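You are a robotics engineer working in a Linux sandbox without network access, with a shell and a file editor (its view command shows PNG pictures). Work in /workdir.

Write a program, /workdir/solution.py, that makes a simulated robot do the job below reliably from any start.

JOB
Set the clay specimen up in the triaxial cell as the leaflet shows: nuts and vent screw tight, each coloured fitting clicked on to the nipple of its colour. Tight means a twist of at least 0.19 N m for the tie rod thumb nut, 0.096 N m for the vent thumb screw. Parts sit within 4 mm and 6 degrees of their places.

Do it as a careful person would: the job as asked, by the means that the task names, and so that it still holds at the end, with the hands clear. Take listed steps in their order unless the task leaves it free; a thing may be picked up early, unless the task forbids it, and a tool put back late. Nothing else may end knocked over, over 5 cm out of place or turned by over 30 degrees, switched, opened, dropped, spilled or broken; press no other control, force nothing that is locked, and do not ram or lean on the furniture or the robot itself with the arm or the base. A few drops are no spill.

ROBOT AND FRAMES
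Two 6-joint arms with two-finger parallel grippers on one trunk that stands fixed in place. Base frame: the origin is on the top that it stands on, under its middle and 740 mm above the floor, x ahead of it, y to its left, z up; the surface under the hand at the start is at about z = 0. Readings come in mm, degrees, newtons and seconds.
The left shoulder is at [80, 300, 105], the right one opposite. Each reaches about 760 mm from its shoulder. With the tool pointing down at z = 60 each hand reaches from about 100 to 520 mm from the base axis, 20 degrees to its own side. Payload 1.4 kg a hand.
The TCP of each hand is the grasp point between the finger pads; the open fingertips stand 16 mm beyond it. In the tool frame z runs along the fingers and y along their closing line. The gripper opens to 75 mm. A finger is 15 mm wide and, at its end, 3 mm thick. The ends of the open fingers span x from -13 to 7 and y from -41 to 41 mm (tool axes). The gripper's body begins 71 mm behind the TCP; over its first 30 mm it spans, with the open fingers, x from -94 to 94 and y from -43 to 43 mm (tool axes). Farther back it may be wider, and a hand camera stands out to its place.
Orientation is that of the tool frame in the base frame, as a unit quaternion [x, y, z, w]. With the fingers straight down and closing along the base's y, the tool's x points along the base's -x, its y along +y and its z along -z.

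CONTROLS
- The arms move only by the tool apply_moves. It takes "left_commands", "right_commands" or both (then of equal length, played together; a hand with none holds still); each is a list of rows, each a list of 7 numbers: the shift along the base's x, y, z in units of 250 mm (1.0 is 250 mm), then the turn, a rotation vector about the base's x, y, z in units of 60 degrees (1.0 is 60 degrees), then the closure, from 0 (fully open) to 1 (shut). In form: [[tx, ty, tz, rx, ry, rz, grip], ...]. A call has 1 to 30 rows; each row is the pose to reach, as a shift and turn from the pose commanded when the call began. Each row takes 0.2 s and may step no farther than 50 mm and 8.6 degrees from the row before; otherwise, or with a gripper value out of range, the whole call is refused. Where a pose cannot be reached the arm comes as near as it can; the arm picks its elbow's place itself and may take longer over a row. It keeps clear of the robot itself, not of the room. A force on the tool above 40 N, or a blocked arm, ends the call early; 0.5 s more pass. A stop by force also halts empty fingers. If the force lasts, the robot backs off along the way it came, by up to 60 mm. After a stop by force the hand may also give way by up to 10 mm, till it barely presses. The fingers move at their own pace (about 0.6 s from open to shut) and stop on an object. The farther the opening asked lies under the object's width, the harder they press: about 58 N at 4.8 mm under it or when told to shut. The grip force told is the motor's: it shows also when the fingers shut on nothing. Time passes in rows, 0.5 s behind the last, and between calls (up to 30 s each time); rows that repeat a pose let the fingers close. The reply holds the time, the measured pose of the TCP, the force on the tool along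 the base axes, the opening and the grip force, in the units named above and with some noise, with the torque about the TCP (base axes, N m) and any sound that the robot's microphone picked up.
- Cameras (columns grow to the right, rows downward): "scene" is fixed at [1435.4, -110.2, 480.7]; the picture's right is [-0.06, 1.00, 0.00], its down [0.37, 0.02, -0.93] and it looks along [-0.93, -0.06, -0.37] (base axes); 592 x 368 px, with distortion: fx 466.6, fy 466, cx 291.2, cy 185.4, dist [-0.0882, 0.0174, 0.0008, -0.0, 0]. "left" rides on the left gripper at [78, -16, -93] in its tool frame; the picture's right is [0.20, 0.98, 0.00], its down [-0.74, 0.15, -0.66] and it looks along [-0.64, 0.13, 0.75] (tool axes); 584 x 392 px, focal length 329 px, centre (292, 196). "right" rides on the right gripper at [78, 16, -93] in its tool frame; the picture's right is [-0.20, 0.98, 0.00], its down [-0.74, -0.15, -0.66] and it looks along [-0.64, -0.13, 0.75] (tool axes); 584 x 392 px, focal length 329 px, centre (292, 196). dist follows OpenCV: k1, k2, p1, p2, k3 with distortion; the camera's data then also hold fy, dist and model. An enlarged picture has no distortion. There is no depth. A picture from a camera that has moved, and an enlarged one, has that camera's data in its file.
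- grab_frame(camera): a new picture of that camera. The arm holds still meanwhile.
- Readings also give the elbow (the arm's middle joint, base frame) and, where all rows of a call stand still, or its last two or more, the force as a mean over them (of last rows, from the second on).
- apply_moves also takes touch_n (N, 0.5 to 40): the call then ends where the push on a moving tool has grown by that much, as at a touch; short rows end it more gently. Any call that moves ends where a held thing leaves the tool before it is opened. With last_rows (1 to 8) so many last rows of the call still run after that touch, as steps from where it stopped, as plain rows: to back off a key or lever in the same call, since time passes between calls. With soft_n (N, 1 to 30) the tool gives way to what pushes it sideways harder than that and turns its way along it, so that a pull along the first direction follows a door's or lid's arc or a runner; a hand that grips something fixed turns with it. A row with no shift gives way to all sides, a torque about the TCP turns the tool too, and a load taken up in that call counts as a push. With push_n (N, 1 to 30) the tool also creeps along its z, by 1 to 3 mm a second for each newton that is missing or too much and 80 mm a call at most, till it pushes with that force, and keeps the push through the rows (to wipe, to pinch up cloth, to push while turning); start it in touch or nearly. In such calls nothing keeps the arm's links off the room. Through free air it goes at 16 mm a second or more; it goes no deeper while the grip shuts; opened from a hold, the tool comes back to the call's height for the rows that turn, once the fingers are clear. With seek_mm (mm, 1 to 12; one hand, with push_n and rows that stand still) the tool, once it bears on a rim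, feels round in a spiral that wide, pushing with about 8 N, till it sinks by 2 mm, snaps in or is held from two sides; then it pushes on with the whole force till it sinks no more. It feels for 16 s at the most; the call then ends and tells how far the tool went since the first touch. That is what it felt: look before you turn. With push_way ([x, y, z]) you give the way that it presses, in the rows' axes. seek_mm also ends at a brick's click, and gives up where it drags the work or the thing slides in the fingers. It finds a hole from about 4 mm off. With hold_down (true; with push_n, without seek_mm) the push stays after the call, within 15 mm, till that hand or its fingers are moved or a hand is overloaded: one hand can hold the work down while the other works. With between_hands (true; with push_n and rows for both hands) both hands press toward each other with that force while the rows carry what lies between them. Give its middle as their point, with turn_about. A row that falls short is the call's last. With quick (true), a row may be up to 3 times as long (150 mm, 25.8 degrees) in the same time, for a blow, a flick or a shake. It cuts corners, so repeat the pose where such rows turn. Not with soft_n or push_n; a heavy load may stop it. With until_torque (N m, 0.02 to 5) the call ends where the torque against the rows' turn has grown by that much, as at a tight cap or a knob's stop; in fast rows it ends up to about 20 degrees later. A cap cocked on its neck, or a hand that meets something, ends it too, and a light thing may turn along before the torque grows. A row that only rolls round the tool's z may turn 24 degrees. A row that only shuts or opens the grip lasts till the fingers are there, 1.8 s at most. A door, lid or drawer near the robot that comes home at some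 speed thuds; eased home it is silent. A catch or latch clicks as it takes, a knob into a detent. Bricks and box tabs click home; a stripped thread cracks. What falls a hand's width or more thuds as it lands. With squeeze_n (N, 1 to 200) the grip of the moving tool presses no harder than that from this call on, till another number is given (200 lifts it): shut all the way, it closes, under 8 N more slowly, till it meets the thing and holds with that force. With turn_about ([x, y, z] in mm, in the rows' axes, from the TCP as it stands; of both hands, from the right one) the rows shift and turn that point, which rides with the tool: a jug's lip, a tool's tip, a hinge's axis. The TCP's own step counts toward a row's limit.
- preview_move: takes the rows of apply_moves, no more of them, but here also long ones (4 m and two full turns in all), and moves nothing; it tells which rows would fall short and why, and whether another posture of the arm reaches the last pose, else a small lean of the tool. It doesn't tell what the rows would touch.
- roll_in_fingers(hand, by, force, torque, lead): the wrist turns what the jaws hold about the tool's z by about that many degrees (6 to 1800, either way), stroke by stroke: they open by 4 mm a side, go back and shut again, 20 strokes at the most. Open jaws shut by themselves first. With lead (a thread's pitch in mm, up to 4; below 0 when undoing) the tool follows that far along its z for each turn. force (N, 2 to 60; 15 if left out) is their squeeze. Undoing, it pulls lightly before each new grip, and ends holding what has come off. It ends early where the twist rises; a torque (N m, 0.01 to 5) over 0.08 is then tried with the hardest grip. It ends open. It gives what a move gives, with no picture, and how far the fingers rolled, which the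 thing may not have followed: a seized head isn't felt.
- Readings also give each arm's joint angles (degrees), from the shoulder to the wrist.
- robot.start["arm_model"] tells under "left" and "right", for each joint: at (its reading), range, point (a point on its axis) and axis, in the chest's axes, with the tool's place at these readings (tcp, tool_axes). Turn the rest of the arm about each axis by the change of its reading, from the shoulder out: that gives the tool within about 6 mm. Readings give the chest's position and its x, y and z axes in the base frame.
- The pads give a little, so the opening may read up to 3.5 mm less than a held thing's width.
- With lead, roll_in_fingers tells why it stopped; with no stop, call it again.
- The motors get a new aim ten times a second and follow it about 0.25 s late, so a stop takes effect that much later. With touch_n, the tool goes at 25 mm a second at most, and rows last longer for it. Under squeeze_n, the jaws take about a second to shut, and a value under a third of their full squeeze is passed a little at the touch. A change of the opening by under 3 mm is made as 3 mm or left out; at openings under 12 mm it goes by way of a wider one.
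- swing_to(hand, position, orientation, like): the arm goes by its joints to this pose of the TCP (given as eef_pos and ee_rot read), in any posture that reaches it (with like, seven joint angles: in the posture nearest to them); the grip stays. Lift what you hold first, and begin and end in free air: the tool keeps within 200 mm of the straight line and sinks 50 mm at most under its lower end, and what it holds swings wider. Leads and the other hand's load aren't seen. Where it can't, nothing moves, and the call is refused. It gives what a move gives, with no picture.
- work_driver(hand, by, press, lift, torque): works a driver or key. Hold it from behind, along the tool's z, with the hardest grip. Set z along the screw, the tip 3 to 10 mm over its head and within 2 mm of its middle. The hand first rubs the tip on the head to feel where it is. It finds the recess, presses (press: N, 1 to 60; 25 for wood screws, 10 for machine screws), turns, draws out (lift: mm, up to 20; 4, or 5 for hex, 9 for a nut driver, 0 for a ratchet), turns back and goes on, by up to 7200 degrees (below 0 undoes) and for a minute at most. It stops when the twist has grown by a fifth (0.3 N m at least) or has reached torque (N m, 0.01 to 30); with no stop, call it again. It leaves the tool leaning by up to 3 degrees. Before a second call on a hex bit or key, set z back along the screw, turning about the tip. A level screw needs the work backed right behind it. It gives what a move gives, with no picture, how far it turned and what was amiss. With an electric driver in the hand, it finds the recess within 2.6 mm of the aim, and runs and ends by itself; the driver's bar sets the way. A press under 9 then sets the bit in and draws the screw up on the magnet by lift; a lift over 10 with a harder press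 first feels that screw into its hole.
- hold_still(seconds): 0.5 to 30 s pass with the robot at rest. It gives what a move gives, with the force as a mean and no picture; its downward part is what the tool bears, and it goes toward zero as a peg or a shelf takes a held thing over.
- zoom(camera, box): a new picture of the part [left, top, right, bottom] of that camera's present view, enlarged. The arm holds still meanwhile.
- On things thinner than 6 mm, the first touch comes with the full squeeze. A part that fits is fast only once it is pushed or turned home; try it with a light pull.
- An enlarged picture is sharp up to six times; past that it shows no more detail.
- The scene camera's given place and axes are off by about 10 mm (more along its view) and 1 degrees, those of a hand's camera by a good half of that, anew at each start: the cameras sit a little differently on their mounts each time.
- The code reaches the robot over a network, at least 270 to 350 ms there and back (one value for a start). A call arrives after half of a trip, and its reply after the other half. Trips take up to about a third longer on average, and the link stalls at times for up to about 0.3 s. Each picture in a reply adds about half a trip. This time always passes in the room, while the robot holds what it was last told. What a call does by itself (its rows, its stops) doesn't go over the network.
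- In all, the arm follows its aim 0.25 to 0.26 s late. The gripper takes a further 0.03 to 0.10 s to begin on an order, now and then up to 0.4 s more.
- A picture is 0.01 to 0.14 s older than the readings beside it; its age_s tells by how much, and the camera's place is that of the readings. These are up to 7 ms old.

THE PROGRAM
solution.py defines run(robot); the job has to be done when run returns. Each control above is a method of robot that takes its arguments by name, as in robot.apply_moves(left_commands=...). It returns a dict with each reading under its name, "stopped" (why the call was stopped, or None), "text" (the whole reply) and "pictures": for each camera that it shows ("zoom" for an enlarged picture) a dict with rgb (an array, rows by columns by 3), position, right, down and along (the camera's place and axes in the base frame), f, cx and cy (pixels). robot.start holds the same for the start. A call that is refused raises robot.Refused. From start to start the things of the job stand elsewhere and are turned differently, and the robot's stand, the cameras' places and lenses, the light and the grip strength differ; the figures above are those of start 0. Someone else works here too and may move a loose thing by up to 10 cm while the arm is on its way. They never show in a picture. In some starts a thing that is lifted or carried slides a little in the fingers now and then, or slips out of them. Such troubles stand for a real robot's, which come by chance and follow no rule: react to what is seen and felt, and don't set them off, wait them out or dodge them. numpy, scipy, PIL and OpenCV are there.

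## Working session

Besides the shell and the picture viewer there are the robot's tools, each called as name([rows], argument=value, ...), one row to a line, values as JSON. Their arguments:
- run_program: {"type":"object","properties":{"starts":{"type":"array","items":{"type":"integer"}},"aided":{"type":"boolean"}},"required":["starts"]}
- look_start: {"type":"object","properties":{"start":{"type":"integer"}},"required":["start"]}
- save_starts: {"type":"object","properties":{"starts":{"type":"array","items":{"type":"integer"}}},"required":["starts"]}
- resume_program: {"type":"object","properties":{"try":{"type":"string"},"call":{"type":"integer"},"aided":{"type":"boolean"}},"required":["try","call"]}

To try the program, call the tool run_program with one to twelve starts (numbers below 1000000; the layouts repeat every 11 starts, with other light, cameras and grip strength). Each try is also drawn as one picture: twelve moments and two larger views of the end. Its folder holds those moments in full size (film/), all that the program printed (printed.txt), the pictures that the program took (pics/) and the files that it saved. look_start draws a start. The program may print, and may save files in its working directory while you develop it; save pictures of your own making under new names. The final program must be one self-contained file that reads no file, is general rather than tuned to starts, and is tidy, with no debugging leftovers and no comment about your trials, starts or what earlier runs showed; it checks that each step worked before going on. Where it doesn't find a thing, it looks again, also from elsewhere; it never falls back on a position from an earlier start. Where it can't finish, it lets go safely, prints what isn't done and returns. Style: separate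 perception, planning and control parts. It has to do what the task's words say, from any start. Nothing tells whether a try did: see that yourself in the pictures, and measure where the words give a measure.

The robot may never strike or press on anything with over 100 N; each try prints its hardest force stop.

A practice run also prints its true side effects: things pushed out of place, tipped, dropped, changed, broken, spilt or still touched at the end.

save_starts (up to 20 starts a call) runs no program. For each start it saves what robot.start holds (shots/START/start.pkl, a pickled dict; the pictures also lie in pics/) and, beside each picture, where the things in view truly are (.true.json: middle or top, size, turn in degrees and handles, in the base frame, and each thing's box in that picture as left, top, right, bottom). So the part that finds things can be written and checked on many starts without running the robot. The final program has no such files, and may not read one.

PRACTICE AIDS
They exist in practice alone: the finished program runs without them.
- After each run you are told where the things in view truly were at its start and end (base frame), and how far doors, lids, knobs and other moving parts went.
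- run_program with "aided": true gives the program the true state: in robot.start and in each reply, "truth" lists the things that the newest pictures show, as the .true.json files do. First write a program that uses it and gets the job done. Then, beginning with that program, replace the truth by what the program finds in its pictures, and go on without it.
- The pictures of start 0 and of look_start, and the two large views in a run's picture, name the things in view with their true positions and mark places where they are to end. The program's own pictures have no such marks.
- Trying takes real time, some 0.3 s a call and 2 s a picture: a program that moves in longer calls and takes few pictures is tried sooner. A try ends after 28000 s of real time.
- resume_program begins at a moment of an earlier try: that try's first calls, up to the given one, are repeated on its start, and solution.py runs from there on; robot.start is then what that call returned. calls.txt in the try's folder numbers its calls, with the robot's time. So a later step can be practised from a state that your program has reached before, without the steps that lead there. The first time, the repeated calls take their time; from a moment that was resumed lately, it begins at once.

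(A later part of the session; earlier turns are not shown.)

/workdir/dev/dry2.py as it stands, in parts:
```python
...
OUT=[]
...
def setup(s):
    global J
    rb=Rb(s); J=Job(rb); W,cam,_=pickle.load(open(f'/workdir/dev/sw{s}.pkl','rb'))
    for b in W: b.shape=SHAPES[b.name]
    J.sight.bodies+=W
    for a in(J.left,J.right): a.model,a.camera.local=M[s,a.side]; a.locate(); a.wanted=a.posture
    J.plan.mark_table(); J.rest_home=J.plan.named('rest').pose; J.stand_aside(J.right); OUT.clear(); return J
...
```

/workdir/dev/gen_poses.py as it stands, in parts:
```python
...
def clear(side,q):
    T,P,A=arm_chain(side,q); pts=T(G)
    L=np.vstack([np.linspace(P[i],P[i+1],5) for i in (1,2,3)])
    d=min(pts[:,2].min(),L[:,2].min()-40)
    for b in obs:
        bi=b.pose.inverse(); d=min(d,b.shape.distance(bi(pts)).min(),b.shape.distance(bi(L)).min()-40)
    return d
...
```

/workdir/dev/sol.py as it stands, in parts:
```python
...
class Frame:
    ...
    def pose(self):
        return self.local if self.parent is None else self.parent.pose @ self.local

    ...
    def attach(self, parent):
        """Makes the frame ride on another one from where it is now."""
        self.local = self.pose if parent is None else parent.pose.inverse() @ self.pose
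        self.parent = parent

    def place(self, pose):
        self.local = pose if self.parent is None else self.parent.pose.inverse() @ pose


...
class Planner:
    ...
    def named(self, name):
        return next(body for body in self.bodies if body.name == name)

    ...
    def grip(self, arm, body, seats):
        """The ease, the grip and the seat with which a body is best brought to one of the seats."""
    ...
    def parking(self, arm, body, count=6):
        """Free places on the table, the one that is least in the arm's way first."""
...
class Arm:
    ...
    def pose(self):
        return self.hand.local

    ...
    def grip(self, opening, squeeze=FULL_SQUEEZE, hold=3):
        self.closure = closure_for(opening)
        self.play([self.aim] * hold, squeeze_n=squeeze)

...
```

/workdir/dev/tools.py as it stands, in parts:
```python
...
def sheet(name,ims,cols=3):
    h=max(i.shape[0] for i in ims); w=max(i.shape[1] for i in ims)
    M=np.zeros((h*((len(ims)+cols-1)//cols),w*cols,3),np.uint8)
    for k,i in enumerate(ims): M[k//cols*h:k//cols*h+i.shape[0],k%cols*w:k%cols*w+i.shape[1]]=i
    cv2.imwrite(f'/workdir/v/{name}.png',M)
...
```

```bash
cd /workdir; cat src/j_job.py src/d_sight.py
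```

```text
# =====================================================================================
# The job, in the leaflet's order
# =====================================================================================
class Job(Skills):
    """The steps. Each can be begun again after a trouble."""

    def __init__(self, robot):
        super().__init__(robot)
        self.seated, self.rest_home = {}, None

    def steps(self):
        rods = range(len(RODS))
        return [
            ('finding the parts', self.find_parts),
            *((f'the {colour} fitting', self.connect, colour) for colour in ('red', 'blue', 'yellow')),
            ('setting the chamber aside', self.park, 'chamber'),
            ('setting the specimen aside', self.park, 'specimen'),
            ('setting the loading pad aside', self.park, 'pad'),
            ('drawing the disc rest nearer', self.draw_rest),
            ('the lower disc', self.pile, 'disc', PEDESTAL_TOP),
            ('the specimen', self.pile, 'specimen', PEDESTAL_TOP + 8),
            ('the upper disc', self.pile, 'disc', PEDESTAL_TOP + 84),
            ('the loading pad', self.pile, 'pad', PEDESTAL_TOP + 92),
            ('putting the disc rest back', self.return_rest),
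            ('the chamber', self.set_chamber),
            ('the head', self.set_head),
            *((f'washer {rod + 1}', self.set_washer, rod) for rod in rods),
            *(step for rod in rods for step in ((f'starting nut {rod + 1}', self.start_nut, rod),
                                                (f'running nut {rod + 1} down', self.run_nut, rod))),
            *((f'tightening nut {rod + 1}', self.tighten_nut, rod) for rod in (2, 1, 0, 2)),
            ('starting the vent screw', self.start_vent),
            ('tightening the vent screw', self.tighten_vent),
            ('the ram', self.set_ram),
        ]

    def carry_out(self, step, *arguments):
        for tries_left in (3, 2, 1, 0):
            try:
                return step(*arguments)
            except Trouble:
                if not tries_left:
                    raise

    def seat(self, at, **how):
        return Seat(Pose(None, at), self.plan.named('base'), **how)

    def top(self):
        return self.plan.named('base').pose((0, 0, ROD_TOP - 8))

    def bring(self, arm, name, seat):
        """Has the arm hold a loose part of this name, gripped so that it can go to the seat."""
        if arm.load is None:
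            loose = [body for body in self.sight.bodies if body.name == name and body not in self.seated.values()]
            body = loose[0] if len(loose) == 1 else max(loose, key=lambda body: self.plan.grip(arm, body, [seat])[0])
            self.fetch(arm, body, lambda: self.plan.grip(arm, body, [seat]))
        return arm.load

    def confirm(self, arm, body, seat, key, height=3.0):
        """Looks whether a part that was let go is on its seat."""
        doubt = spread((1.5, 1.5, 1.5), (1, 1, 0.5 * body.shape.turns))
        if not self.look(arm, body.middle, np.clip(body.shape.extent + 25, 50, 95), body, doubt):
            with suppress(Trouble):
                self.find_again(arm, body)
        off = body.pose.pos - seat.pose.pos
        if norm(off[:2]) > 3.3 or abs(off[2]) > height:
            raise Trouble(f'the {body.name} is not on its seat')
        self.seated[key] = body

    def find_parts(self):
        self.sight.bodies.clear()
        doubtful = self.sight.survey()
        self.plan.mark_table()
        self.insist(self.plan.named('base') not in doubtful, 'the cell base')
        for arm in (self.right, self.left):
            self.calibrate(arm)
        for body in doubtful:
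            if body.name != 'leaflet':
                self.find_again(self.left if body.name in NIPPLES else self.right, body)
        self.plan.mark_table()
        self.rest_home = self.plan.named('rest').pose

    def calibrate(self, arm):
        """Learns an arm's errors from pictures of the base out of different postures."""
        arm.model.learn(arm.joints, arm.factors, arm.read, np.linalg.inv(spread((4, 4, 2), 100)))
        shots = []
        for posture in self.plan.calibration(arm):
            self.travel(arm, posture, 35, 42)
            arm.pause(0.5)
            shots.append((self.sight.hand_view(arm), arm.joints, arm.slack))
        self.insist(self.sight.learn_arm(arm, shots) >= 3, 'the cell base')
        if arm is self.right:
            self.stand_aside(arm)

    def connect(self, colour):
        arm, seat = self.left, self.seat((*NIPPLES[colour], NIPPLE_FOOT), way=((0, -2), (0, 35)))
        body, mouth = self.bring(arm, colour, seat), NIPPLE_TOP - NIPPLE_FOOT
        tool = self.way_to(arm, seat)
        self.go(arm, tool(mouth + 20))
        self.sight.in_hand(arm)
        self.insert(arm, seat, tool, mouth, 55)
        self.descend(arm, tool, 2)
        self.click(arm, tool)
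        self.rise_from(arm, self.release(arm, seat, 14))
        self.confirm(arm, body, seat, colour)
        if len(self.seated) == len(NIPPLES):
            self.stand_aside(arm)

    def park(self, name):
        arm, body = self.right, self.plan.named(name)
        if arm.load is None:
            seat = self.fetch(arm, body, lambda: self.plan.grip(arm, body, self.plan.parking(arm, body)))
        else:
            seat = self.plan.parking(arm, body)[0]
        self.stand(arm, seat)
        self.plan.parked.append(body)

    def slide_rest(self, choose):
        arm, rest, post = self.right, self.plan.named('rest'), Pose(None, HOLDS['rest'].at)
        if arm.load:
            self.release(arm, Seat(rest.pose), 18)
        goal = self.fetch(arm, rest, choose)
        path = [between(rest.pose @ post, goal @ post, share) @ (arm.held @ post).inverse()
                for share in np.linspace(0, 1, 16)[1:]]
        arm.follow(arm.postures(path), 6, hold=1)
        arm.settle(path[-1], 2.0, 3)
        self.release(arm, Seat(goal), 18)
        arm.line(raised(arm.pose, 12, 36), 10)
        if not self.look(arm, rest.pose((35, 0, 15)), 90, rest, spread((4, 4, 0), (0, 0, 4))):
            self.find_again(arm, rest)

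    def draw_rest(self):
        self.slide_rest(lambda: self.plan.slide_in(self.right, self.plan.named('rest')))

    def return_rest(self):
        rest = self.plan.named('rest')
        self.slide_rest(lambda: self.plan.slide_back(self.right, rest, self.rest_home))
        distance, angle = apart(rest.pose, self.rest_home)
        if distance > 43 or angle > 24:
            raise Trouble('the disc rest is not back in its place')

    def pile(self, name, height):
        arm, seat = self.right, self.seat((0, 0, height), way=((0, -2), (0, 12), (50, 20), (105, 22)), gate=210)
        body = self.bring(arm, name, seat)
        self.stack(arm, seat)
        self.confirm(arm, body, seat, height)

    def set_chamber(self):
        clear = ROD_TOP - PLATE_TOP + 16
        arm, seat = self.right, self.seat((0, 0, PLATE_TOP), way=((0, 0), (0, 40), (0, clear + 5)))
        body, mouth = self.bring(arm, 'chamber', seat), SPIGOT_TOP - PLATE_TOP
        tool = self.way_to(arm, seat)
        self.go(arm, tool(clear))
        self.sight.in_hand(arm)
        arm.settle(tool(clear), 1.5)
        self.insist(self.look(arm, self.top() + 25 * UP, 110), 'the cell')
        arm.settle(tool(clear - 3), 1.5)
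        for up in np.arange(clear - 10, mouth + 12, -8):
            arm.steer(tool(up), 0.3)
        self.insert(arm, seat, tool, mouth, 90)
        self.bear_down(arm, tool, 6)
        self.rise_from(arm, self.release(arm, seat, 15))
        body.place(seat.pose)
        self.seated['chamber'] = body

    def set_head(self):
        height, lever = PLATE_TOP + CHAMBER_HEIGHT, (25, 25, 58)
        arm, mouth = self.right, ROD_TOP - height
        seat = self.seat((0, 0, height), way=((0, 0), (0, mouth + 18)), keyed=True)
        body = self.bring(arm, 'head', seat)
        tool = self.way_to(arm, seat)
        self.go(arm, tool(mouth + 18))
        self.watch(self.top())
        self.sight.in_hand(arm)
        self.insert(arm, seat, tool, mouth, 90, lever)
        self.descend(arm, tool, 0, lever=lever)
        self.bear_down(arm, tool, 2)
        self.rise_from(arm, self.release(arm, seat, 15))
        self.confirm(arm, body, seat, 'head')

    def start_on(self, name, seat, mouth):
        """Fetches a small part and starts it on its rod or in its hole; gives it and its way."""
        arm = self.right
        body = self.bring(arm, name, seat)
        tool = self.way_to(arm, seat)
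        self.go(arm, tool(mouth + 16))
        self.watch(self.top())
        self.sight.in_hand(arm)
        self.insert(arm, seat, tool, mouth)
        return body, tool

    def rod_seat(self, rod, height):
        return self.seat((*RODS[rod], height), way=((0, 6), (0, ROD_TOP - height + 18)))

    def set_washer(self, rod):
        arm, seat = self.right, self.rod_seat(rod, HEAD_TOP)
        body, tool = self.start_on('washer', seat, ROD_TOP - HEAD_TOP)
        self.descend(arm, tool, 5)
        self.release(arm, seat)
        body.place(seat.pose)
        arm.line(raised(arm.pose, 0, 36), 10)
        self.confirm(arm, body, seat, ('washer', rod))

    def catch_thread(self, arm, seat, tool, height):
        """Turns the load a little under a light push, so that its thread takes, and lets it go."""
        self.descend(arm, tool, height)
        arm.press(tool(height), 2.5)
        pose, foot = tool(height), seat.pose.pos
        turns = self.plan.free_turn(arm, pose, foot)
        arm.play([arm.pressing(pose.turned(turn * DEG * UP, foot), 2.5) for turn in turns])
        arm.press(pose.turned(turns[-1] * DEG * UP, foot), 0)
        body = self.release(arm, seat, 13)
        body.place(seat.pose.shifted(height * UP))
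        self.rise_from(arm, body)

    def start_nut(self, rod):
        seat = self.rod_seat(rod, NUT_SEAT)
        body, tool = self.start_on('nut', seat, ROD_TOP - NUT_SEAT)
        self.catch_thread(self.right, seat, tool, 7)
        self.confirm(self.right, body, seat, ('nut', rod), 11)

    def run_nut(self, rod):
        """A nut that bears on the head before the others are near it would tip the head."""
        self.run_down(self.right, self.seated['nut', rod], self.rod_seat(rod, NUT_SEAT), NUT_PITCH, 0.5)
        self.rise_from(self.right, self.seated['nut', rod])

    def tighten_nut(self, rod):
        arm, body = self.right, self.seated['nut', rod]
        self.tighten(arm, body, self.straddle(arm, body), 1.4 * NUT_TIGHT, 45)
        self.rise_from(arm, body)

    def vent_seat(self):
        return self.seat((*VENT_HOLE, HEAD_TOP - 8), way=((0, 3), (0, 28)))

    def start_vent(self):
        body, tool = self.start_on('vent screw', self.vent_seat(), 8)
        self.catch_thread(self.right, self.vent_seat(), tool, 5.8)
        self.confirm(self.right, body, self.vent_seat(), 'vent screw', 7.5)

    def tighten_vent(self):
        arm, body = self.right, self.seated['vent screw']
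        arc = self.run_down(arm, body, self.vent_seat(), VENT_PITCH, 0.1)
        self.tighten(arm, body, arc, 1.6 * VENT_TIGHT, 25)
        self.rise_from(arm, body)

    def set_ram(self):
        arm, height = self.right, PEDESTAL_TOP + 108
        mouth = HEAD_TOP - HEAD_THICK + BOSS_TOP - height
        seat = self.seat((0, 0, height), way=((0, 0), (0, mouth + 18)))
        body, tool = self.start_on('ram', seat, mouth)
        self.descend(arm, tool, 0)
        self.bear_down(arm, tool, 1.5)
        self.rise_from(arm, self.release(arm, seat, 15))
        self.confirm(arm, body, seat, 'ram')

    def withdraw(self):
        """Stands on the table whatever is still in a hand, and takes both arms out of the way."""
        for arm in (self.right, self.left):
            if arm.load:
                with suppress(Trouble):
                    self.stand(arm, self.plan.parking(arm, arm.load)[0])
            with suppress(Trouble):
                self.stand_aside(arm)


def run(robot):
    job = Job(robot)
    steps = job.steps()
    for done, (_, *step) in enumerate(steps):
        try:
            job.carry_out(*step)
        except Trouble as trouble:
            print(f'Stopped: {trouble}. Not done:', ', '.join(name for name, *_ in steps[done:]))
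            break
    job.withdraw()


# =====================================================================================
# Perception: taking pictures and keeping the model of the scene in line with them
# =====================================================================================
TABLE_AREA = ((50, -700), (950, 350))
STANDING = spread((2.5, 2.5, 0.3), 0)
IN_FINGERS = spread((2, 0.4, 2), (1.5, 5, 1.5))


class Sight:
    """The cameras, and the bodies that they have shown."""

    def __init__(self, robot):
        self.robot, self.bodies = robot, []
        self.lens = robot.start['pictures']
        self.camera = Frame(camera_pose(self.lens['scene']))

    def enlarged(self, camera, frame, point, half):
        """A picture of what lies within about `half` millimetres of a point."""
        lens, seen = self.lens[camera], frame.pose.inverse()(point)
        size, slope = np.array(lens['rgb'].shape[1::-1]), seen[:2] / seen[2]
        middle = slope * (1 + lens.get('dist', [0])[0] * slope @ slope) * lens['f'] + (lens['cx'], lens['cy'])
        reach = size * np.clip(lens['f'] * half / seen[2] / size[0], 1 / 14, 0.499)
        middle = np.clip(middle, reach, size - reach)
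        return self.robot.zoom(camera=camera, box=[*(middle - reach), *(middle + reach)])['pictures']['zoom']

    def scene_view(self, point, half, screens=()):
        return View(self.enlarged('scene', self.camera, point, half), Frame(self.camera.pose), screens)

    def hand_view(self, arm, point=None, half=None, screens=()):
        picture = (self.robot.grab_frame(camera=arm.side)['pictures'][arm.side] if point is None
                   else self.enlarged(arm.side, arm.camera, point, half))
        return View(picture, arm.camera, [*arm.fingers, *screens])

    def panorama(self):
        """The scene camera's view, put together from enlarged pictures."""
        height, width = self.lens['scene']['rgb'].shape[:2]
        boxes = [np.multiply((x, y, x + 1 / 3, y + 1 / 3), (width, height) * 2)
                 for y in (0.163, 0.435, 0.666) for x in (0, 0.222, 0.444, 0.666)]
        tiles = [self.robot.zoom(camera='scene', box=box.tolist())['pictures']['zoom'] for box in boxes]
        return self.with_table(View(stitch(tiles), self.camera))

    def with_table(self, view):
        """Gives a view the table's colour, against which the other colours are judged."""
        points = grid(np.arange(60, 800, 18), np.arange(-420, 250, 18), 0)
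        points = points[(points[:, 0] > 300) & (points[:, 1] < 100) | bool(self.bodies)]
        view.table = view.commonest(points[view.sees(points, self.bodies)])
        return view

    def survey(self):
        """Finds all the things in the scene camera's view and gives those that remain in doubt."""
        view, given, doubtful = self.panorama(), self.camera.local, []
        for name, rise in (('head', 15), ('specimen', 8), ('base', 8), ('leaflet', 0), ('rest', 3), ('tray', 3),
                           ('yellow', 0), ('red', 0), ('blue', 0), ('chamber', 0)):
            body = Body(name, SHAPES[name], Pose())
            family = [body] + [Body(part, SHAPES[part], Pose(None, at), body) for part, at in CARRIED.get(name, ())]
            if Search([view], family, self.bodies).run(*TABLE_AREA, rise) < FOUND:
                doubtful.append(body)
            self.bodies += family
            if rise:
                self.level(view, given, doubtful)
        trunk, doubt = Body('trunk', SHAPES['trunk'], Pose()), spread((15, 15, 0), 0)
        Fit([(view, [trunk])], {trunk: doubt}, self.bodies).scan(trunk, doubt).refine()
        self.bodies.append(trunk)
        for frame in [self.camera] + [body for body in self.bodies if body.parent is None]:
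            frame.local = frame.local.shifted(-trunk.pose.pos)
        self.level(view, given, doubtful)
        return doubtful

    def level(self, view, given, doubtful):
        """Fits the scene camera's place and the things' places so that they all stand on the table."""
        roots = [body for body in self.bodies if body.parent is None and body.name != 'trunk']
        found = {frame: frame.local for frame in (self.camera, *roots)}
        self.camera.local = given
        for body in roots:
            body.local = upright(body.pose.pos * (1, 1, 0), body.pose.yaw)
        sure = [body for body in self.bodies if body.name != 'leaflet' and body.chain()[-1] not in doubtful]
        free = {body: spread((80, 80, 0.05), (0, 0, 8 * body.shape.turns)) for body in roots}
        fit = Fit([(view, sure)], {self.camera: spread(10, 0.8), **free}, self.bodies)
        for frame, local in found.items():
            frame.local = local
        fit.refine((3, 2))

    def learn_arm(self, arm, shots):
        """Finds the hand camera's mount from the fingers, then the arm's errors from the things seen.

        A shot is a view with the joints' readings and their play. Gives the number of shots that fitted.
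        """
        doubt, things, fitted = spread(5, 0.7), [body for body in self.bodies if body.name != 'leaflet'], 0
        Fit([(view, arm.fingers) for view, _, _ in shots], {arm.camera: doubt}).scan(
            arm.camera, doubt, 1000).refine((8, 5, 3, 2, 2))
        now = arm.joints, arm.slack
        for view, arm.joints, arm.slack in shots:
            for seed in range(4):
                arm.forget()
                doubt = 1.5 * arm.model.doubt(arm.joints, arm.factors) + spread(1.5, 0.3)
                fit = Fit([(view, things)], {arm.hand: 9 * doubt}, self.bodies)
                if fit.scan(arm.hand, doubt, 1500, seed).refine((8, 5, 3, 2, 2)).support()[0] > 0.68:
                    arm.model.learn(arm.joints, arm.factors, arm.pose, fit.information - fit.stiffness)
                    fitted += 1
                    break
        arm.joints, arm.slack = now
        arm.forget()
        return fitted

    def near(self, point, reach):
        return [body for body in self.bodies if body.name not in ('leaflet', 'trunk')
                and norm(body.middle - point) < body.shape.extent + reach]

    @staticmethod
    def best_fit(sights, free, scans, screens, judge):
        """Fits, and scans wider and wider until the judge finds enough of the edges."""
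        start, best = {frame: frame.local for frame in free}, (-1.0, None, None)
        for seed, widen in enumerate((1, 3, 8)):
            for frame, local in start.items():
                frame.local = local
            fit = Fit(sights, {frame: doubt * (widen if frame in scans else 1) for frame, doubt in free.items()}, screens)
            for frame in scans:
                fit.scan(frame, free[frame] * widen, 1200, seed)
            merit = judge(fit.refine((6, 4, 3, 2, 2))) - 0.04 * seed
            best = max(best, (merit, fit, {frame: frame.local for frame in free}), key=lambda tried: tried[0])
            if best[0] > 0.62:
                break
        merit, fit, found = best
        for frame, local in (found if merit > 0.4 else start).items():
            frame.local = local
        return merit

    def in_hand(self, arm):
        """Corrects the load's place in the fingers and tells whether it was seen there."""
        body = arm.load
        view = self.hand_view(arm, body.middle, 1.5 * body.shape.extent + 8)
        return self.best_fit([(view, [body])], {arm.grasp: IN_FINGERS}, [arm.grasp], (),
                             lambda fit: fit.support()[0]) > 0.4

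    def look(self, arm, point, half, target=None, doubt=STANDING, eye=None):
        """Corrects the hand's frame, its load and the things near a point; tells whether they fitted.

        `doubt` is that of the target's place. `eye` is the other arm, if its camera sees the point too.
        """
        arm.forget()
        things, hand = self.near(point, 1.3 * half), [arm.palm]
        close, scene = self.hand_view(arm, point, half), self.scene_view(point, max(1.5 * half, 105), hand)
        sights = [(close, things), (scene, things + arm.fingers)]
        free = {arm.hand: arm.model.doubt(arm.joints, arm.factors) + spread(2.5, 0.3), scene.frame: spread(0.5, 0.03)}
        if eye:
            sights.append((self.hand_view(eye, point, max(1.3 * half, 105), hand), things + arm.fingers))
            free[eye.hand] = spread(0.5, 0.06)
        for root in {body.chain()[-1] for body in things} - {arm.hand}:
            free[root] = spread((0.8, 0.8, 0), (0, 0, 0.4 * root.shape.turns))
        scans = [arm.hand]
        for frame, covariance in ((arm.load and arm.grasp, IN_FINGERS / 3), (target, doubt)):
            if frame:
                free[frame] = covariance
                scans.append(frame)

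        def judge(fit):
            if target:
                share, count = fit.support(target, close)
                return share * min(1, count / 20)
            return min(fit.support(view=close)[0], fit.support(arm.load)[0] + 0.1 if arm.load else 1)

        merit = self.best_fit(sights, free, scans, self.bodies, judge)
        for mover in filter(None, (arm, eye)):
            mover.believe()
        return merit > 0.5

    def place_hand(self, arm, without=()):
        """Corrects the hand's frame by all that its camera shows, and gives that view."""
        arm.forget()
        view = self.hand_view(arm)
        things = [body for body in self.bodies if body.name != 'leaflet' and body not in without]
        doubt = arm.model.doubt(arm.joints, arm.factors) + spread(2.5, 0.3)
        self.best_fit([(view, things)], {arm.hand: doubt}, [arm.hand], things, lambda fit: fit.support()[0])
        arm.believe()
        return view

    def search(self, arm, body, reach):
        """Looks for a body within `reach` of where it was, or else all over the table; tells whether it is found."""
        family, parent, before = body.family(self.bodies), body.parent, body.pose
        others = [other for other in self.bodies if other not in family]
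        area = (before.pos[:2] - reach, before.pos[:2] + reach) if reach else TABLE_AREA
        views = [self.with_table(self.place_hand(arm, family)), self.panorama()]
        views[1].screens = [arm.palm, *arm.fingers]
        body.attach(None)
        if Search(views, family, others).run(*area) > FOUND:
            under = [other for other in others if other.name in BOARD_TOP
                     and other.shape.gap(other.pose.inverse()([body.pose.pos]), 3) < 3]
            body.attach(under[0] if under and body.pose.pos[2] > 3 else None)
            return True
        body.place(before)
        body.attach(parent)
        return False
```

```bash
cd /workdir; cat src/d_fit.py; cat dev/build.py dev/tools.py
```

```text
# =====================================================================================
# Perception: fitting the models' edges to pictures
# =====================================================================================
PIXEL_OFFSET, PIXEL_NOISE, PIXEL_BIAS = 0.5, 0.4, 0.2
EDGE_ERROR = 0.12  # millimetres by which a model's edge may be off
FOUND = 0.48       # the merit from which a search is believed


class View:
    """A picture without distortion and the frame (right, down, along) of its camera."""

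    def __init__(self, picture, frame, screens=(), table=None):
        self.rgb = np.asarray(picture['rgb'])
        self.focal = float(picture['f'])
        self.centre = np.array([picture['cx'], picture['cy']], float) - PIXEL_OFFSET
        self.size = np.array(self.rgb.shape[1::-1])
        self.frame = frame
        self.smooth = cv2.GaussianBlur(self.rgb.astype(np.float32), (0, 0), 0.7)
        self.screens, self.table = list(screens), table
        self.maps = {}

    def project(self, points):
        seen = self.frame.pose.inverse()(points)
        return seen[..., :2] / np.maximum(seen[..., 2:], 1e-3) * self.focal + self.centre

    def scale(self, point):
        """Pixels to the millimetre at a point."""
        return self.focal / max(self.frame.pose.inverse()(point)[2], 20)

    def on_level(self, pixel, height):
        """The point at a given height that a pixel shows."""
        pose = self.frame.pose
        ray = pose.rot @ np.r_[(np.asarray(pixel) - self.centre) / self.focal, 1]
        return pose.pos + ray * (height - pose.pos[2]) / ray[2]

    def sample(self, pixels):
        pixels = pixels.astype(np.float32)
        return cv2.remap(self.smooth, pixels[..., 0], pixels[..., 1], cv2.INTER_LINEAR,
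                         borderMode=cv2.BORDER_REPLICATE)

    def shows(self, points, border=0):
        pixels = self.project(points)
        ahead = (points - self.frame.pose.pos) @ self.frame.pose.axis > 20
        return ahead & ((pixels >= border) & (pixels <= self.size - 1 - border)).all(axis=-1)

    def sees(self, points, screens, own=None):
        """Which points neither these bodies nor the robot hide."""
        eye, seen = self.frame.pose.pos, np.ones(len(points), bool)
        ways = (points - eye) / np.linalg.norm(points - eye, axis=1, keepdims=True)
        for screen in {*screens, *self.screens}:
            back = screen.pose.inverse()
            middle = screen.pose(screen.shape.middle) - eye
            near = seen & (middle @ middle - (ways @ middle) ** 2 < (screen.shape.extent + 3) ** 2)
            if near.any():
                grow = 2.0 if screen in self.screens and screen is not own else -0.25
                seen[near] = ~screen.shape.hides(back(eye), back(points[near]), grow)
        return seen

    def commonest(self, points):
        """The colour that most of these points have."""
        colours = self.sample(self.project(points[self.shows(points)])[None])[0]
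        log = np.log(colours + 8)
        tones = np.c_[log[:, ::2] - log[:, 1:2], log[:, 1] / 6]
        alike = np.linalg.norm(tones - tones[:, None], axis=2) < 0.045
        return np.median(colours[alike[alike.sum(axis=1).argmax()]], axis=0)

    def likeness(self, colour, points):
        """How well (0 to 1) the picture has a named colour at each point."""
        if colour not in self.maps:
            log = np.log((self.smooth + 8) / (self.table + 8))
            wanted = np.array(COLOURS[colour], np.float32)
            hue, strength = unit(wanted[:2] + 1e-6), norm(wanted[:2])
            miss = log[..., ::2] - log[..., 1:2] - wanted[:2]
            square = ((miss @ hue / (0.05 + 0.3 * strength)) ** 2
                      + (miss @ (hue[1], -hue[0]) / (0.04 + 0.14 * strength)) ** 2
                      + ((log.mean(axis=2) - wanted[2]) / (0.2 + 0.3 * strength)) ** 2)
            self.maps[colour] = np.exp(-square / 2)[None]
        return self.lookup(self.maps[colour], 0, self.project(points))

    @cached_property
    def slants(self):
        """For eight directions, how clearly an edge runs that way at each pixel."""
        image = cv2.GaussianBlur(self.smooth, (0, 0), 0.7)
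        across, down = (cv2.Sobel(image, cv2.CV_32F, *order) / 8 for order in ((1, 0), (0, 1)))
        xx, yy, xy = (across ** 2).sum(axis=2), (down ** 2).sum(axis=2), (across * down).sum(axis=2)
        steep = np.sqrt(xx + yy) + 1e-3
        clear = np.clip((steep - 1) / (steep + 4), 0, 1)
        return [clear * ((xx * np.sin(a) ** 2 + yy * np.cos(a) ** 2 - xy * np.sin(2 * a)) / steep ** 2) ** 4
                for a in np.arange(8, dtype=np.float32) * np.pi / 8]

    def edge_map(self, blur):
        """The slants, blurred, as far as they stand out from their surroundings."""
        blur = 1.5 ** max(0, round(np.log(max(blur, 1e-3)) / np.log(1.5)))
        if blur not in self.maps:
            near = [cv2.GaussianBlur(layer, (0, 0), blur) for layer in self.slants]
            width = 2 * int(4 * blur + 3) + 1
            self.maps[blur] = np.stack([layer - cv2.blur(layer, (width, width)) for layer in near]) * max(1, blur / 2)
        return self.maps[blur]

    def on_edges(self, pixels, ahead, blur):
        """How clearly an edge runs from each pixel towards the one just ahead of it."""
        along = ahead - pixels
        slant = np.rint(np.arctan2(along[..., 1], along[..., 0]) * 8 / np.pi).astype(int) % 8
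        return self.lookup(self.edge_map(blur), slant, pixels)

    def lookup(self, layers, which, pixels):
        column, row = np.moveaxis(np.rint(np.clip(pixels, -9, 9999)).astype(int), -1, 0)
        inside = (column >= 0) & (row >= 0) & (column < self.size[0]) & (row < self.size[1])
        return layers[which, row * inside, column * inside] * inside


def stitch(tiles):
    """One picture from enlarged ones of a camera that stands still."""
    focal = float(np.mean([tile['f'] for tile in tiles]))
    ends = [(np.array([(0, 0), tile['rgb'].shape[1::-1]]) - (tile['cx'], tile['cy'])) / tile['f'] for tile in tiles]
    low, high = focal * np.min(ends, axis=(0, 1)), focal * np.max(ends, axis=(0, 1))
    size, total = tuple((high - low).astype(int).tolist()), 1e-6
    for tile in tiles:
        scale = focal / tile['f']
        shift = -low - PIXEL_OFFSET - scale * (np.array([tile['cx'], tile['cy']]) - PIXEL_OFFSET)
        inward = np.outer(*(np.minimum(np.arange(n), np.arange(n)[::-1]) for n in tile['rgb'].shape[:2]))
        layers = np.dstack([tile['rgb'] * inward[..., None], inward]).astype(np.float32)
        total = total + cv2.warpAffine(layers, np.c_[scale * np.eye(2), shift], size)
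    return dict(rgb=(total[..., :3] / total[..., 3:]).clip(0, 255).astype(np.uint8), f=focal, cx=-low[0], cy=-low[1])


def camera_pose(picture):
    axes = np.array([picture['right'], picture['down'], picture['along']], float).T
    return Pose(Rotation.from_matrix(axes).as_matrix(), picture['position'])


class Edges:
    """The points on a body's edges that a view should show, and the edges found near them."""

    def __init__(self, view, body, screens, spacing=4.0):
        self.view, self.body = view, body
        eye, pose = view.frame.pose.pos, body.pose
        local, tangents, numbers = body.shape.edge_points(pose.inverse()(eye), view.focal, spacing)
        points = pose(local)
        pixels = view.project(points)
        along = (view.project(pose(local + 0.1 * tangents)) - pixels)
        length = np.linalg.norm(along, axis=1)
        keep = view.shows(points, 3) & (length > 1e-6)
        keep[keep] = view.sees(points[keep], [body, *screens], body)
        self.local, self.tangents = local[keep], tangents[keep]
        self.pixels, self.numbers = pixels[keep], numbers[keep]
        self.scale = view.scale(points[keep].mean(axis=0)) if keep.any() else 1.0
        self.along = along[keep] / length[keep, None]
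        self.normals = self.along[:, ::-1] * (1, -1)
        self.reach = self.offsets = self.strength = None

    def __len__(self):
        return len(self.local)

    def search(self, reach):
        """Finds the three best steps in colour across each edge point."""
        self.reach = reach
        steps = np.arange(-reach - 1.5, reach + 1.6, 0.5)
        across = self.pixels[:, None] + steps[None, :, None] * self.normals[:, None]
        profile = sum(self.view.sample(across + k * self.along[:, None]) for k in (-1.3, 0, 1.3)) / 3
        slope = np.linalg.norm(profile[:, 2:] - profile[:, :-2], axis=2)
        left, middle, right = slope[:, :-2], slope[:, 1:-1], slope[:, 2:]
        peaks = np.where((middle >= left) & (middle > right), middle, 0)
        place = steps[2:-2] + 0.25 * (left - right) / np.minimum(left - 2 * middle + right, -1e-6)
        best = np.argsort(-peaks, axis=1)[:, :3]
        self.strength = np.take_along_axis(peaks, best, 1)
        self.offsets = np.where(self.strength > 0, np.take_along_axis(place, best, 1), 99)

    def misfit(self, width):
        """Each point's distance from its likeliest edge, and the trust in that edge."""
        moved = ((self.view.project(self.body.pose(self.local)) - self.pixels) * self.normals).sum(axis=1)
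        gaps = self.offsets - moved[:, None]
        clear = np.clip((self.strength - 2.0) / 6.0, 0, 1)
        rank = np.sqrt(self.strength / np.maximum(self.strength.max(axis=1, keepdims=True), 1e-6))
        trust = clear * rank / (1 + (gaps / width) ** 2) ** 2
        pick = trust.argmax(axis=1)[:, None]
        return np.take_along_axis(gaps, pick, 1)[:, 0], np.take_along_axis(trust, pick, 1)[:, 0]

    def sense(self, frame):
        """1 if the body rides on the frame, -1 if the camera does, 0 if both or neither do."""
        return (frame in self.body.chain()) - (frame in self.view.frame.chain())

    def slopes(self, frame):
        """How the points move across their edges, in pixels, as a frame is nudged."""
        if not self.sense(frame):
            return 0.0
        return self.sense(frame) * pixel_slopes(self.view, self.body.pose(self.local), self.normals, frame.pose)

    def moved(self, frame, steps, local):
        """The pixels at which points of the body show after each of the frame's nudges."""
        points = (frame.pose.inverse() @ self.body.pose)(local)
        turns = Rotation.from_rotvec(steps[:, 3:]).as_matrix()
        if self.sense(frame) > 0:
            points = points @ turns.transpose(0, 2, 1) + steps[:, None, :3]
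        else:
            points = (points - steps[:, None, :3]) @ turns
        return self.view.project(frame.pose(points))

    def rate(self, frame, steps, blur):
        """For each nudge of the frame, how well the points then lie on edges, summed."""
        pixels = self.moved(frame, steps, self.local)
        return self.view.on_edges(pixels, self.moved(frame, steps, self.local + 0.1 * self.tangents), blur).sum(axis=1)


def pixel_slopes(view, points, normals, pose):
    camera = view.frame.pose
    seen = camera.inverse()(points)
    inward = -(normals * seen[:, :2]).sum(axis=1) / seen[:, 2]
    pull = (np.c_[normals, inward] * (view.focal / seen[:, 2:])) @ camera.rot.T
    return np.c_[pull @ pose.rot, np.cross(points - pose.pos, pull) @ pose.rot]


def spread(shift, turn):
    """A covariance from standard deviations in millimetres and degrees (0 holds an axis)."""
    sigma = np.r_[np.broadcast_to(shift, 3), np.broadcast_to(turn, 3) * DEG]
    return np.diag(np.maximum(sigma, 1e-6) ** 2)


class Fit:
    """Moves the free frames until the bodies' edges lie on the edges in the views.

    `sights` pairs each view with the bodies to look for in it. `free` gives for each frame
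    that may move the covariance of its present pose. `screens` are things that may hide edges.
    """

    def __init__(self, sights, free, screens=()):
        self.sights, self.frames, self.screens = sights, list(free), list(screens)
        self.priors = [frame.local for frame in self.frames]
        self.stiffness = np.zeros((6 * len(free),) * 2)
        for i, covariance in enumerate(free.values()):
            self.stiffness[6 * i:6 * i + 6, 6 * i:6 * i + 6] = np.linalg.inv(covariance)
        self.information = self.stiffness
        self.edges = []

    def gather(self, spacing=4.0):
        found = [Edges(view, body, [*bodies, *self.screens], spacing)
                 for view, bodies in self.sights for body in bodies]
        self.edges = [edges for edges in found if len(edges)]

    def slopes(self, edges):
        rows = np.zeros((len(edges), 6 * len(self.frames)))
        for i, frame in enumerate(self.frames):
            rows[:, 6 * i:6 * i + 6] = edges.slopes(frame)
        return rows

    def drift(self):
        return np.concatenate([prior.step_to(frame.local) for prior, frame in zip(self.priors, self.frames)])

    def apply(self, step):
        for i, frame in enumerate(self.frames):
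            frame.local = frame.local.nudged(step[6 * i:6 * i + 6])

    def improve(self, share):
        information, pull = self.stiffness.copy(), -self.stiffness @ self.drift()
        for edges in self.edges:
            gaps, trust = edges.misfit(share * edges.reach)
            rows = self.slopes(edges)
            # Points on one edge share the model's error, so a long edge counts for less per point.
            crowd = np.bincount(edges.numbers, trust)[edges.numbers]
            shared = EDGE_ERROR * edges.scale
            weight = trust / (PIXEL_NOISE ** 2 + (shared ** 2 + PIXEL_BIAS ** 2) * crowd / 4)
            information += rows.T @ (rows * weight[:, None])
            pull += rows.T @ (weight * gaps)
        self.information = information
        self.apply(np.linalg.solve(information, pull))

    def refine(self, reaches=(6, 4, 2.5, 2)):
        """Draws the edges in from the given distances in pixels, or more in a much enlarged view."""
        for reach in reaches:
            self.gather()
            for edges in self.edges:
                edges.search(reach * max(1, edges.scale / 4))
            for share in (0.9, 0.65, 0.5):
                self.improve(share)
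        return self

    def scan(self, frame, covariance, tries=500, seed=0):
        """Moves a frame to the best of many poses drawn about its present one."""
        chance, root = np.random.default_rng(seed), np.linalg.cholesky(covariance)
        self.gather(spacing=9)
        movers = [edges for edges in self.edges if edges.sense(frame)]
        wander = [np.sqrt(((edges.slopes(frame) @ root) ** 2).sum(axis=1).mean()) for edges in movers]
        best, size = np.zeros((1, 6)), 1.0
        while movers and size * max(wander) > 1.0:
            draws = np.vstack([best, np.resize(best, (tries, 6)) + size * chance.normal(size=(tries, 6))])
            rates = sum(edges.rate(frame, draws @ root.T, size * far / 5) for edges, far in zip(movers, wander))
            best, size = draws[np.argsort(-rates)[:int(4 + 16 * size)]], size / 2
        frame.local = frame.local.nudged(root @ best[0])
        return self

    def covariance(self, frame):
        i = 6 * self.frames.index(frame)
        return np.linalg.inv(self.information)[i:i + 6, i:i + 6]

    def support(self, body=None, view=None):
        """The share of the expected edge points that were found, and their number."""
        hits = [edges.misfit(0.75 * edges.reach)[1] > 0.25 for edges in self.edges
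                if body in (None, edges.body) and view in (None, edges.view)]
        hits = np.concatenate(hits) if hits else np.zeros(0)
        return float(hits.sum() / max(len(hits), 1)), int(hits.sum())


class Search:
    """Looks far and wide for a body that stands upright, with what rides on it.

    Colours say where it may be; the edges decide between the likeliest places.
    """

    def __init__(self, views, family, others):
        self.views, self.family, self.others, self.body = views, family, others, family[0]
        self.turns, self.patches, self.chance = bool(self.body.shape.blocks), {}, np.random.default_rng(0)
        for member in family:
            for colour, points in member.shape.patches:
                self.patches.setdefault(colour, []).extend((self.body.pose.inverse() @ member.pose)(points))

    @staticmethod
    def spots(points, places, yaws):
        cos, sin, (x, y, z) = np.cos(yaws)[:, None], np.sin(yaws)[:, None], np.transpose(points)
        return np.stack([cos * x - sin * y, sin * x + cos * y, 0 * cos + z], axis=-1) + places[:, None, :3]

    def colours(self, view, places):
        """How well (0 to 1) all the colours fit at each place (x, y, z, yaw)."""
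        rates = np.ones(len(places))
        for colour, points in self.patches.items():
            points = self.spots(points, places, places[:, 3])
            likeness = view.likeness(colour, points)
            likely = likeness > 0.15
            behind = 1.5 * points[likely] - 0.5 * view.frame.pose.pos
            alike = [other for other in self.others if colour in dict(other.shape.patches)]
            likeness[likely] *= view.sees(points[likely], self.others) * (0.4 + 0.6 * view.sees(behind, alike))
            rates *= (0.03 + likeness.mean(axis=1)) ** (1 / len(self.patches))
        return rates

    def outline(self, view, places, slack):
        """How well a round body's edges fit at each place, give or take `slack` millimetres."""
        ways, shape = view.frame.pose.pos - places[:, :3], self.body.shape
        eye = np.array([np.median(np.hypot(ways[:, 0], ways[:, 1])), 0, np.median(ways[:, 2])])
        points, tangents, _ = shape.edge_points(eye, norm(eye), shape.extent / 5)
        shown = ~shape.hides(eye, points, -0.25)
        pixels, ahead = (view.project(self.spots(local[shown], places, np.arctan2(ways[:, 1], ways[:, 0])))
                         for local in (points, points + 0.1 * tangents))
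        return view.on_edges(pixels, ahead, slack * view.focal / norm(eye) / 2).mean(axis=1)

    def rate(self, places, slack=0.0):
        """How well the body fits at each place, in the view where it fits best."""
        rates = np.array([self.colours(view, places) for view in self.views])
        for view, rate in zip(self.views * (slack > 0 and not self.body.shape.turns), rates):
            likely = rate >= 0.4 * rate.max()
            rate[~likely] = 0
            rate[likely] *= 0.05 + self.outline(view, places[likely], slack).clip(0)
        return rates.max(axis=0)

    def grounded(self, places):
        """The places with the height of the table, or of the board or plate that lies there."""
        places[:, 2] = 0
        for other in self.others:
            if other.name in BOARD_TOP:
                over = other.pose.inverse()(places[:, :3])[:, :2]
                low, high = other.shape.corners[0][[0, 2], :2]
                places[((over > low) & (over < high)).all(axis=1), 2] = BOARD_TOP[other.name]
        return places

    def candidates(self, low, high, count):
        size, lever = 15.0 if self.body.shape.turns else 5.0, 0.7 * self.body.shape.extent
        tries = int(np.clip(np.prod(np.subtract(high, low)) / size ** 2 * (12 if self.turns else 1.5), 3000, 50000))
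        places = self.chance.uniform((*low, 0, 0), (*high, 0, 2 * np.pi * self.turns), (tries, 4))
        for share, kept in ((1, 20), (1, 12), (0.6, 6), (0.3, 3), (0.15, 1)):
            rates = self.rate(self.grounded(places), size * share + 1)
            places, best = places[np.argsort(-rates)[:3000]], []
            while len(places) and len(best) < kept * count:
                best.append(places[0])
                away = np.c_[places[:, :2] - places[0, :2], wrap(places[:, 3] - places[0, 3]) * lever]
                places = places[np.linalg.norm(away, axis=1) > 8 + 1.5 * size]
            noise = self.chance.normal(size=(60 * len(best), 4)) * (size, size, 0, size / lever * self.turns)
            places = np.vstack([best, np.resize(best, noise.shape) + share * noise])
        return np.array(best)

    def merit(self, fit):
        pose = self.body.pose
        if any(other.shape.gap((other.pose.inverse() @ pose)(self.body.shape.skin), 0) < -7 for other in self.others
               if self.body.shape.opaque or other.shape.blocks):
            return 0.0
        return fit.support()[0] * np.sqrt(self.rate(np.array([[*pose.pos, pose.yaw]]))[0])

    def verify(self, place, rise):
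        reach = max(10, self.body.shape.extent / 12)
        self.body.place(upright(place[:3], place[3]))
        fit = Fit([(view, self.family) for view in self.views],
                  {self.body: spread((50, 50, rise), (0, 0, 5 * self.turns))}, self.others)
        fit.scan(self.body, spread((reach, reach, 0), (0, 0, 3 * self.turns)), 800)
        merit = self.merit(fit.refine((8, 6, 4, 3, 2) if rise > 2 else (5, 3, 2)))
        return merit, self.body.local

    def run(self, low, high, rise=0.0):
        """Puts the body in the best place between two corners and gives its merit (0 to 1).

        `rise` is how far from the table the cameras' errors may make it seem.
        """
        found = [(0.0, self.body.local)]
        for count in (6, 12, 16):
            places = self.candidates(low, high, count)
            rates = self.rate(places, 3)
            found += [self.verify(place, rise) for place in places[rates >= 0.5 * rates.max()]]
            merit, self.body.local = max(found, key=lambda pair: pair[0])
            if merit > FOUND:
                break
        if self.body.name == 'head':
            self.find_holes()
        return merit

    def find_holes(self):
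        """Turns the head till its holes lie where its face is not blue."""
        poses = [upright(self.body.pose.pos, yaw * DEG) for yaw in range(360)]
        holes = np.vstack([pose(np.c_[[*RODS, VENT_HOLE], np.full(4, HEAD_THICK + 0.1)]) for pose in poses])
        blue = sum(np.where(view.shows(holes) & view.sees(holes, [self.body, *self.others]),
                            view.likeness('blue', holes), 0.3) for view in self.views).reshape(-1, 4).sum(axis=1)
        self.body.place(poses[np.argmin(sum(np.roll(blue, k) for k in range(-3, 4)))])
import glob,sys
parts=sorted(glob.glob('/workdir/src/[a-z]_*.py'))
txt=''.join(open(p).read() for p in parts)
open('/workdir/dev/sol.py','w').write(txt)
if len(sys.argv)>1: open('/workdir/solution.py','w').write(txt)
import sys; sys.path.insert(0,'/workdir/dev')
from sol import *
import pickle, json
np.set_printoptions(precision=2,suppress=True,linewidth=170)
def draw(view,bodies,screens=(),sc=1,color=None):
    im=cv2.resize(view.rgb[:,:,::-1].copy(),None,fx=sc,fy=sc,interpolation=cv2.INTER_CUBIC)
    for b in bodies:
        e=Edges(view,b,[*bodies,*screens],4)
        if not len(e): continue
        e.search(2); g,t=e.misfit(1.5)
        for p,k in zip(e.pixels,t):
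            p=((p+.5)*sc-.5).round().astype(int)
            cv2.circle(im,tuple(p.tolist()),1 if sc>1 else 0,color or ((255,0,255) if k>.25 else (0,0,255)),-1)
    return im
def sheet(name,ims,cols=3):
    h=max(i.shape[0] for i in ims); w=max(i.shape[1] for i in ims)
    M=np.zeros((h*((len(ims)+cols-1)//cols),w*cols,3),np.uint8)
    for k,i in enumerate(ims): M[k//cols*h:k//cols*h+i.shape[0],k%cols*w:k%cols*w+i.shape[1]]=i
    cv2.imwrite(f'/workdir/v/{name}.png',M)
def loadlog(run):
    import glob
    d=glob.glob(f'/workdir/runs/{run:03d}_*')[0]
    L=pickle.load(open(d+'/log.pkl','rb'))
    for l in L: l['pic']['rgb']=cv2.imread(f"{d}/{l['name']}.png")[:,:,::-1].copy()
    return {l['name']:l for l in L},d
def shift_search(view,bodies,reach,screens=(),blur=2.0):
    g=cv2.GaussianBlur(view.rgb.astype(np.float32),(0,0),1.0)
    gx,gy=cv2.Sobel(g,cv2.CV_32F,1,0)/8,cv2.Sobel(g,cv2.CV_32F,0,1)/8
    mag=np.sqrt((gx**2+gy**2).sum(2))
    maps=[]
    for k in range(8):
        a=k*np.pi/8; d=np.linalg.norm(gx*np.cos(a)+gy*np.sin(a),axis=2)
        m=(d/(mag+1e-3))**8*np.clip((mag-2)/10,0,1)
        m=cv2.GaussianBlur(m,(0,0),blur); m-=cv2.GaussianBlur(m,(0,0),4*blur)
        maps.append(np.pad(m,reach))
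    S=np.zeros((2*reach+1,)*2,np.float32)
    for b in bodies:
        e=Edges(view,b,[*bodies,*screens],5)
        for p,n in zip(e.pixels.round().astype(int),e.normals):
            S+=maps[int(round(np.arctan2(n[1],n[0])/np.pi*8))%8][p[1]:p[1]+2*reach+1,p[0]:p[0]+2*reach+1]
    i=np.unravel_index(S.argmax(),S.shape)
    return np.array([i[1]-reach,i[0]-reach]),S.max()
```

View /workdir/start0/pics/000_scene.png

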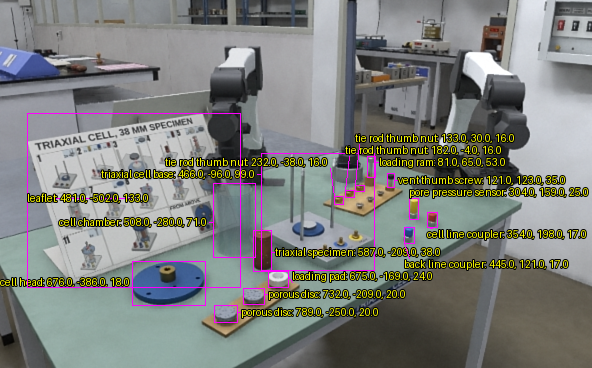

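```bash
cd /workdir; export OMP_NUM_THREADS=1; python3 dev/build.py; cat > dev/topv.py <<'E'
from sol import *
def top(bodies,extra=(),title='',S=0.55):
    im=np.full((int(1000*S),int(950*S),3),255,np.uint8)
    px=lambda p:np.c_[(350-np.atleast_2d(p)[:,1])*S,(950-np.atleast_2d(p)[:,0])*S].round().astype(np.int32)
    for b in bodies:
        p=b.pose(b.shape.skin); h=cv2.convexHull(px(p))
        cv2.polylines(im,[h],True,(0,0,0),1)
        if b.parent is None or b.name=='pad': cv2.putText(im,b.name[:4],tuple(px(b.pose.pos)[0].tolist()),0,.35,(255,0,0))
    for pts,col in extra: cv2.polylines(im,[cv2.convexHull(px(pts))],True,col,1)
    for r in (500,600,700): cv2.circle(im,tuple(px([60,-300,0])[0].tolist()),int(r*S),(200,200,200),1)
    cv2.putText(im,title,(5,15),0,.5,(0,0,255))
    return im
E
cat > dev/d1.py <<'E'
import dry2; from dry2 import *
from topv import top; from tools import sheet
ims=[]
for s in (11,14,18,21):
    J=setup(s)
    for n in ('chamber','specimen','pad'):
        b=J.plan.named(n); 
        e,g,seat=J.plan.grip(J.right,b,J.plan.parking(J.right,b))
        print(s,n,OUT); OUT.clear()
        if seat is None: continue
        b.attach(None); b.place(seat.pose); J.plan.parked.append(b)
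    ims.append(top(J.sight.bodies,title=str(s%11)))
sheet('top',ims,2)
E
cd dev; time timeout 500 python3 d1.py
```

```text
11 chamber ['0.98 az6 t55 s1 @[360.  85.]']
11 specimen ['0.94 az12 t55 @[225. 160.]']
11 pad ['0.92 az12 t46 @[ 555. -260.]']
14 chamber ['0.98 az6 t55 s1 @[525.  25.]']
14 specimen ['0.73 az66 t59 @[645. -80.]']
14 pad ['0.64 az12 t48 @[ 510. -290.]']
18 chamber ['0.88 az36 t55 s1 @[525.  25.]']
18 specimen ['NONE']
18 pad ['0.35 az6 t48 @[ 600. -125.]']
21 chamber ['0.98 az6 t55 s1 @[345. 130.]']
21 specimen ['0.52 az36 t59 @[ 555. -215.]']
21 pad ['NONE']
real	0m2.805s
user	0m2.658s
sys	0m0.088s
```

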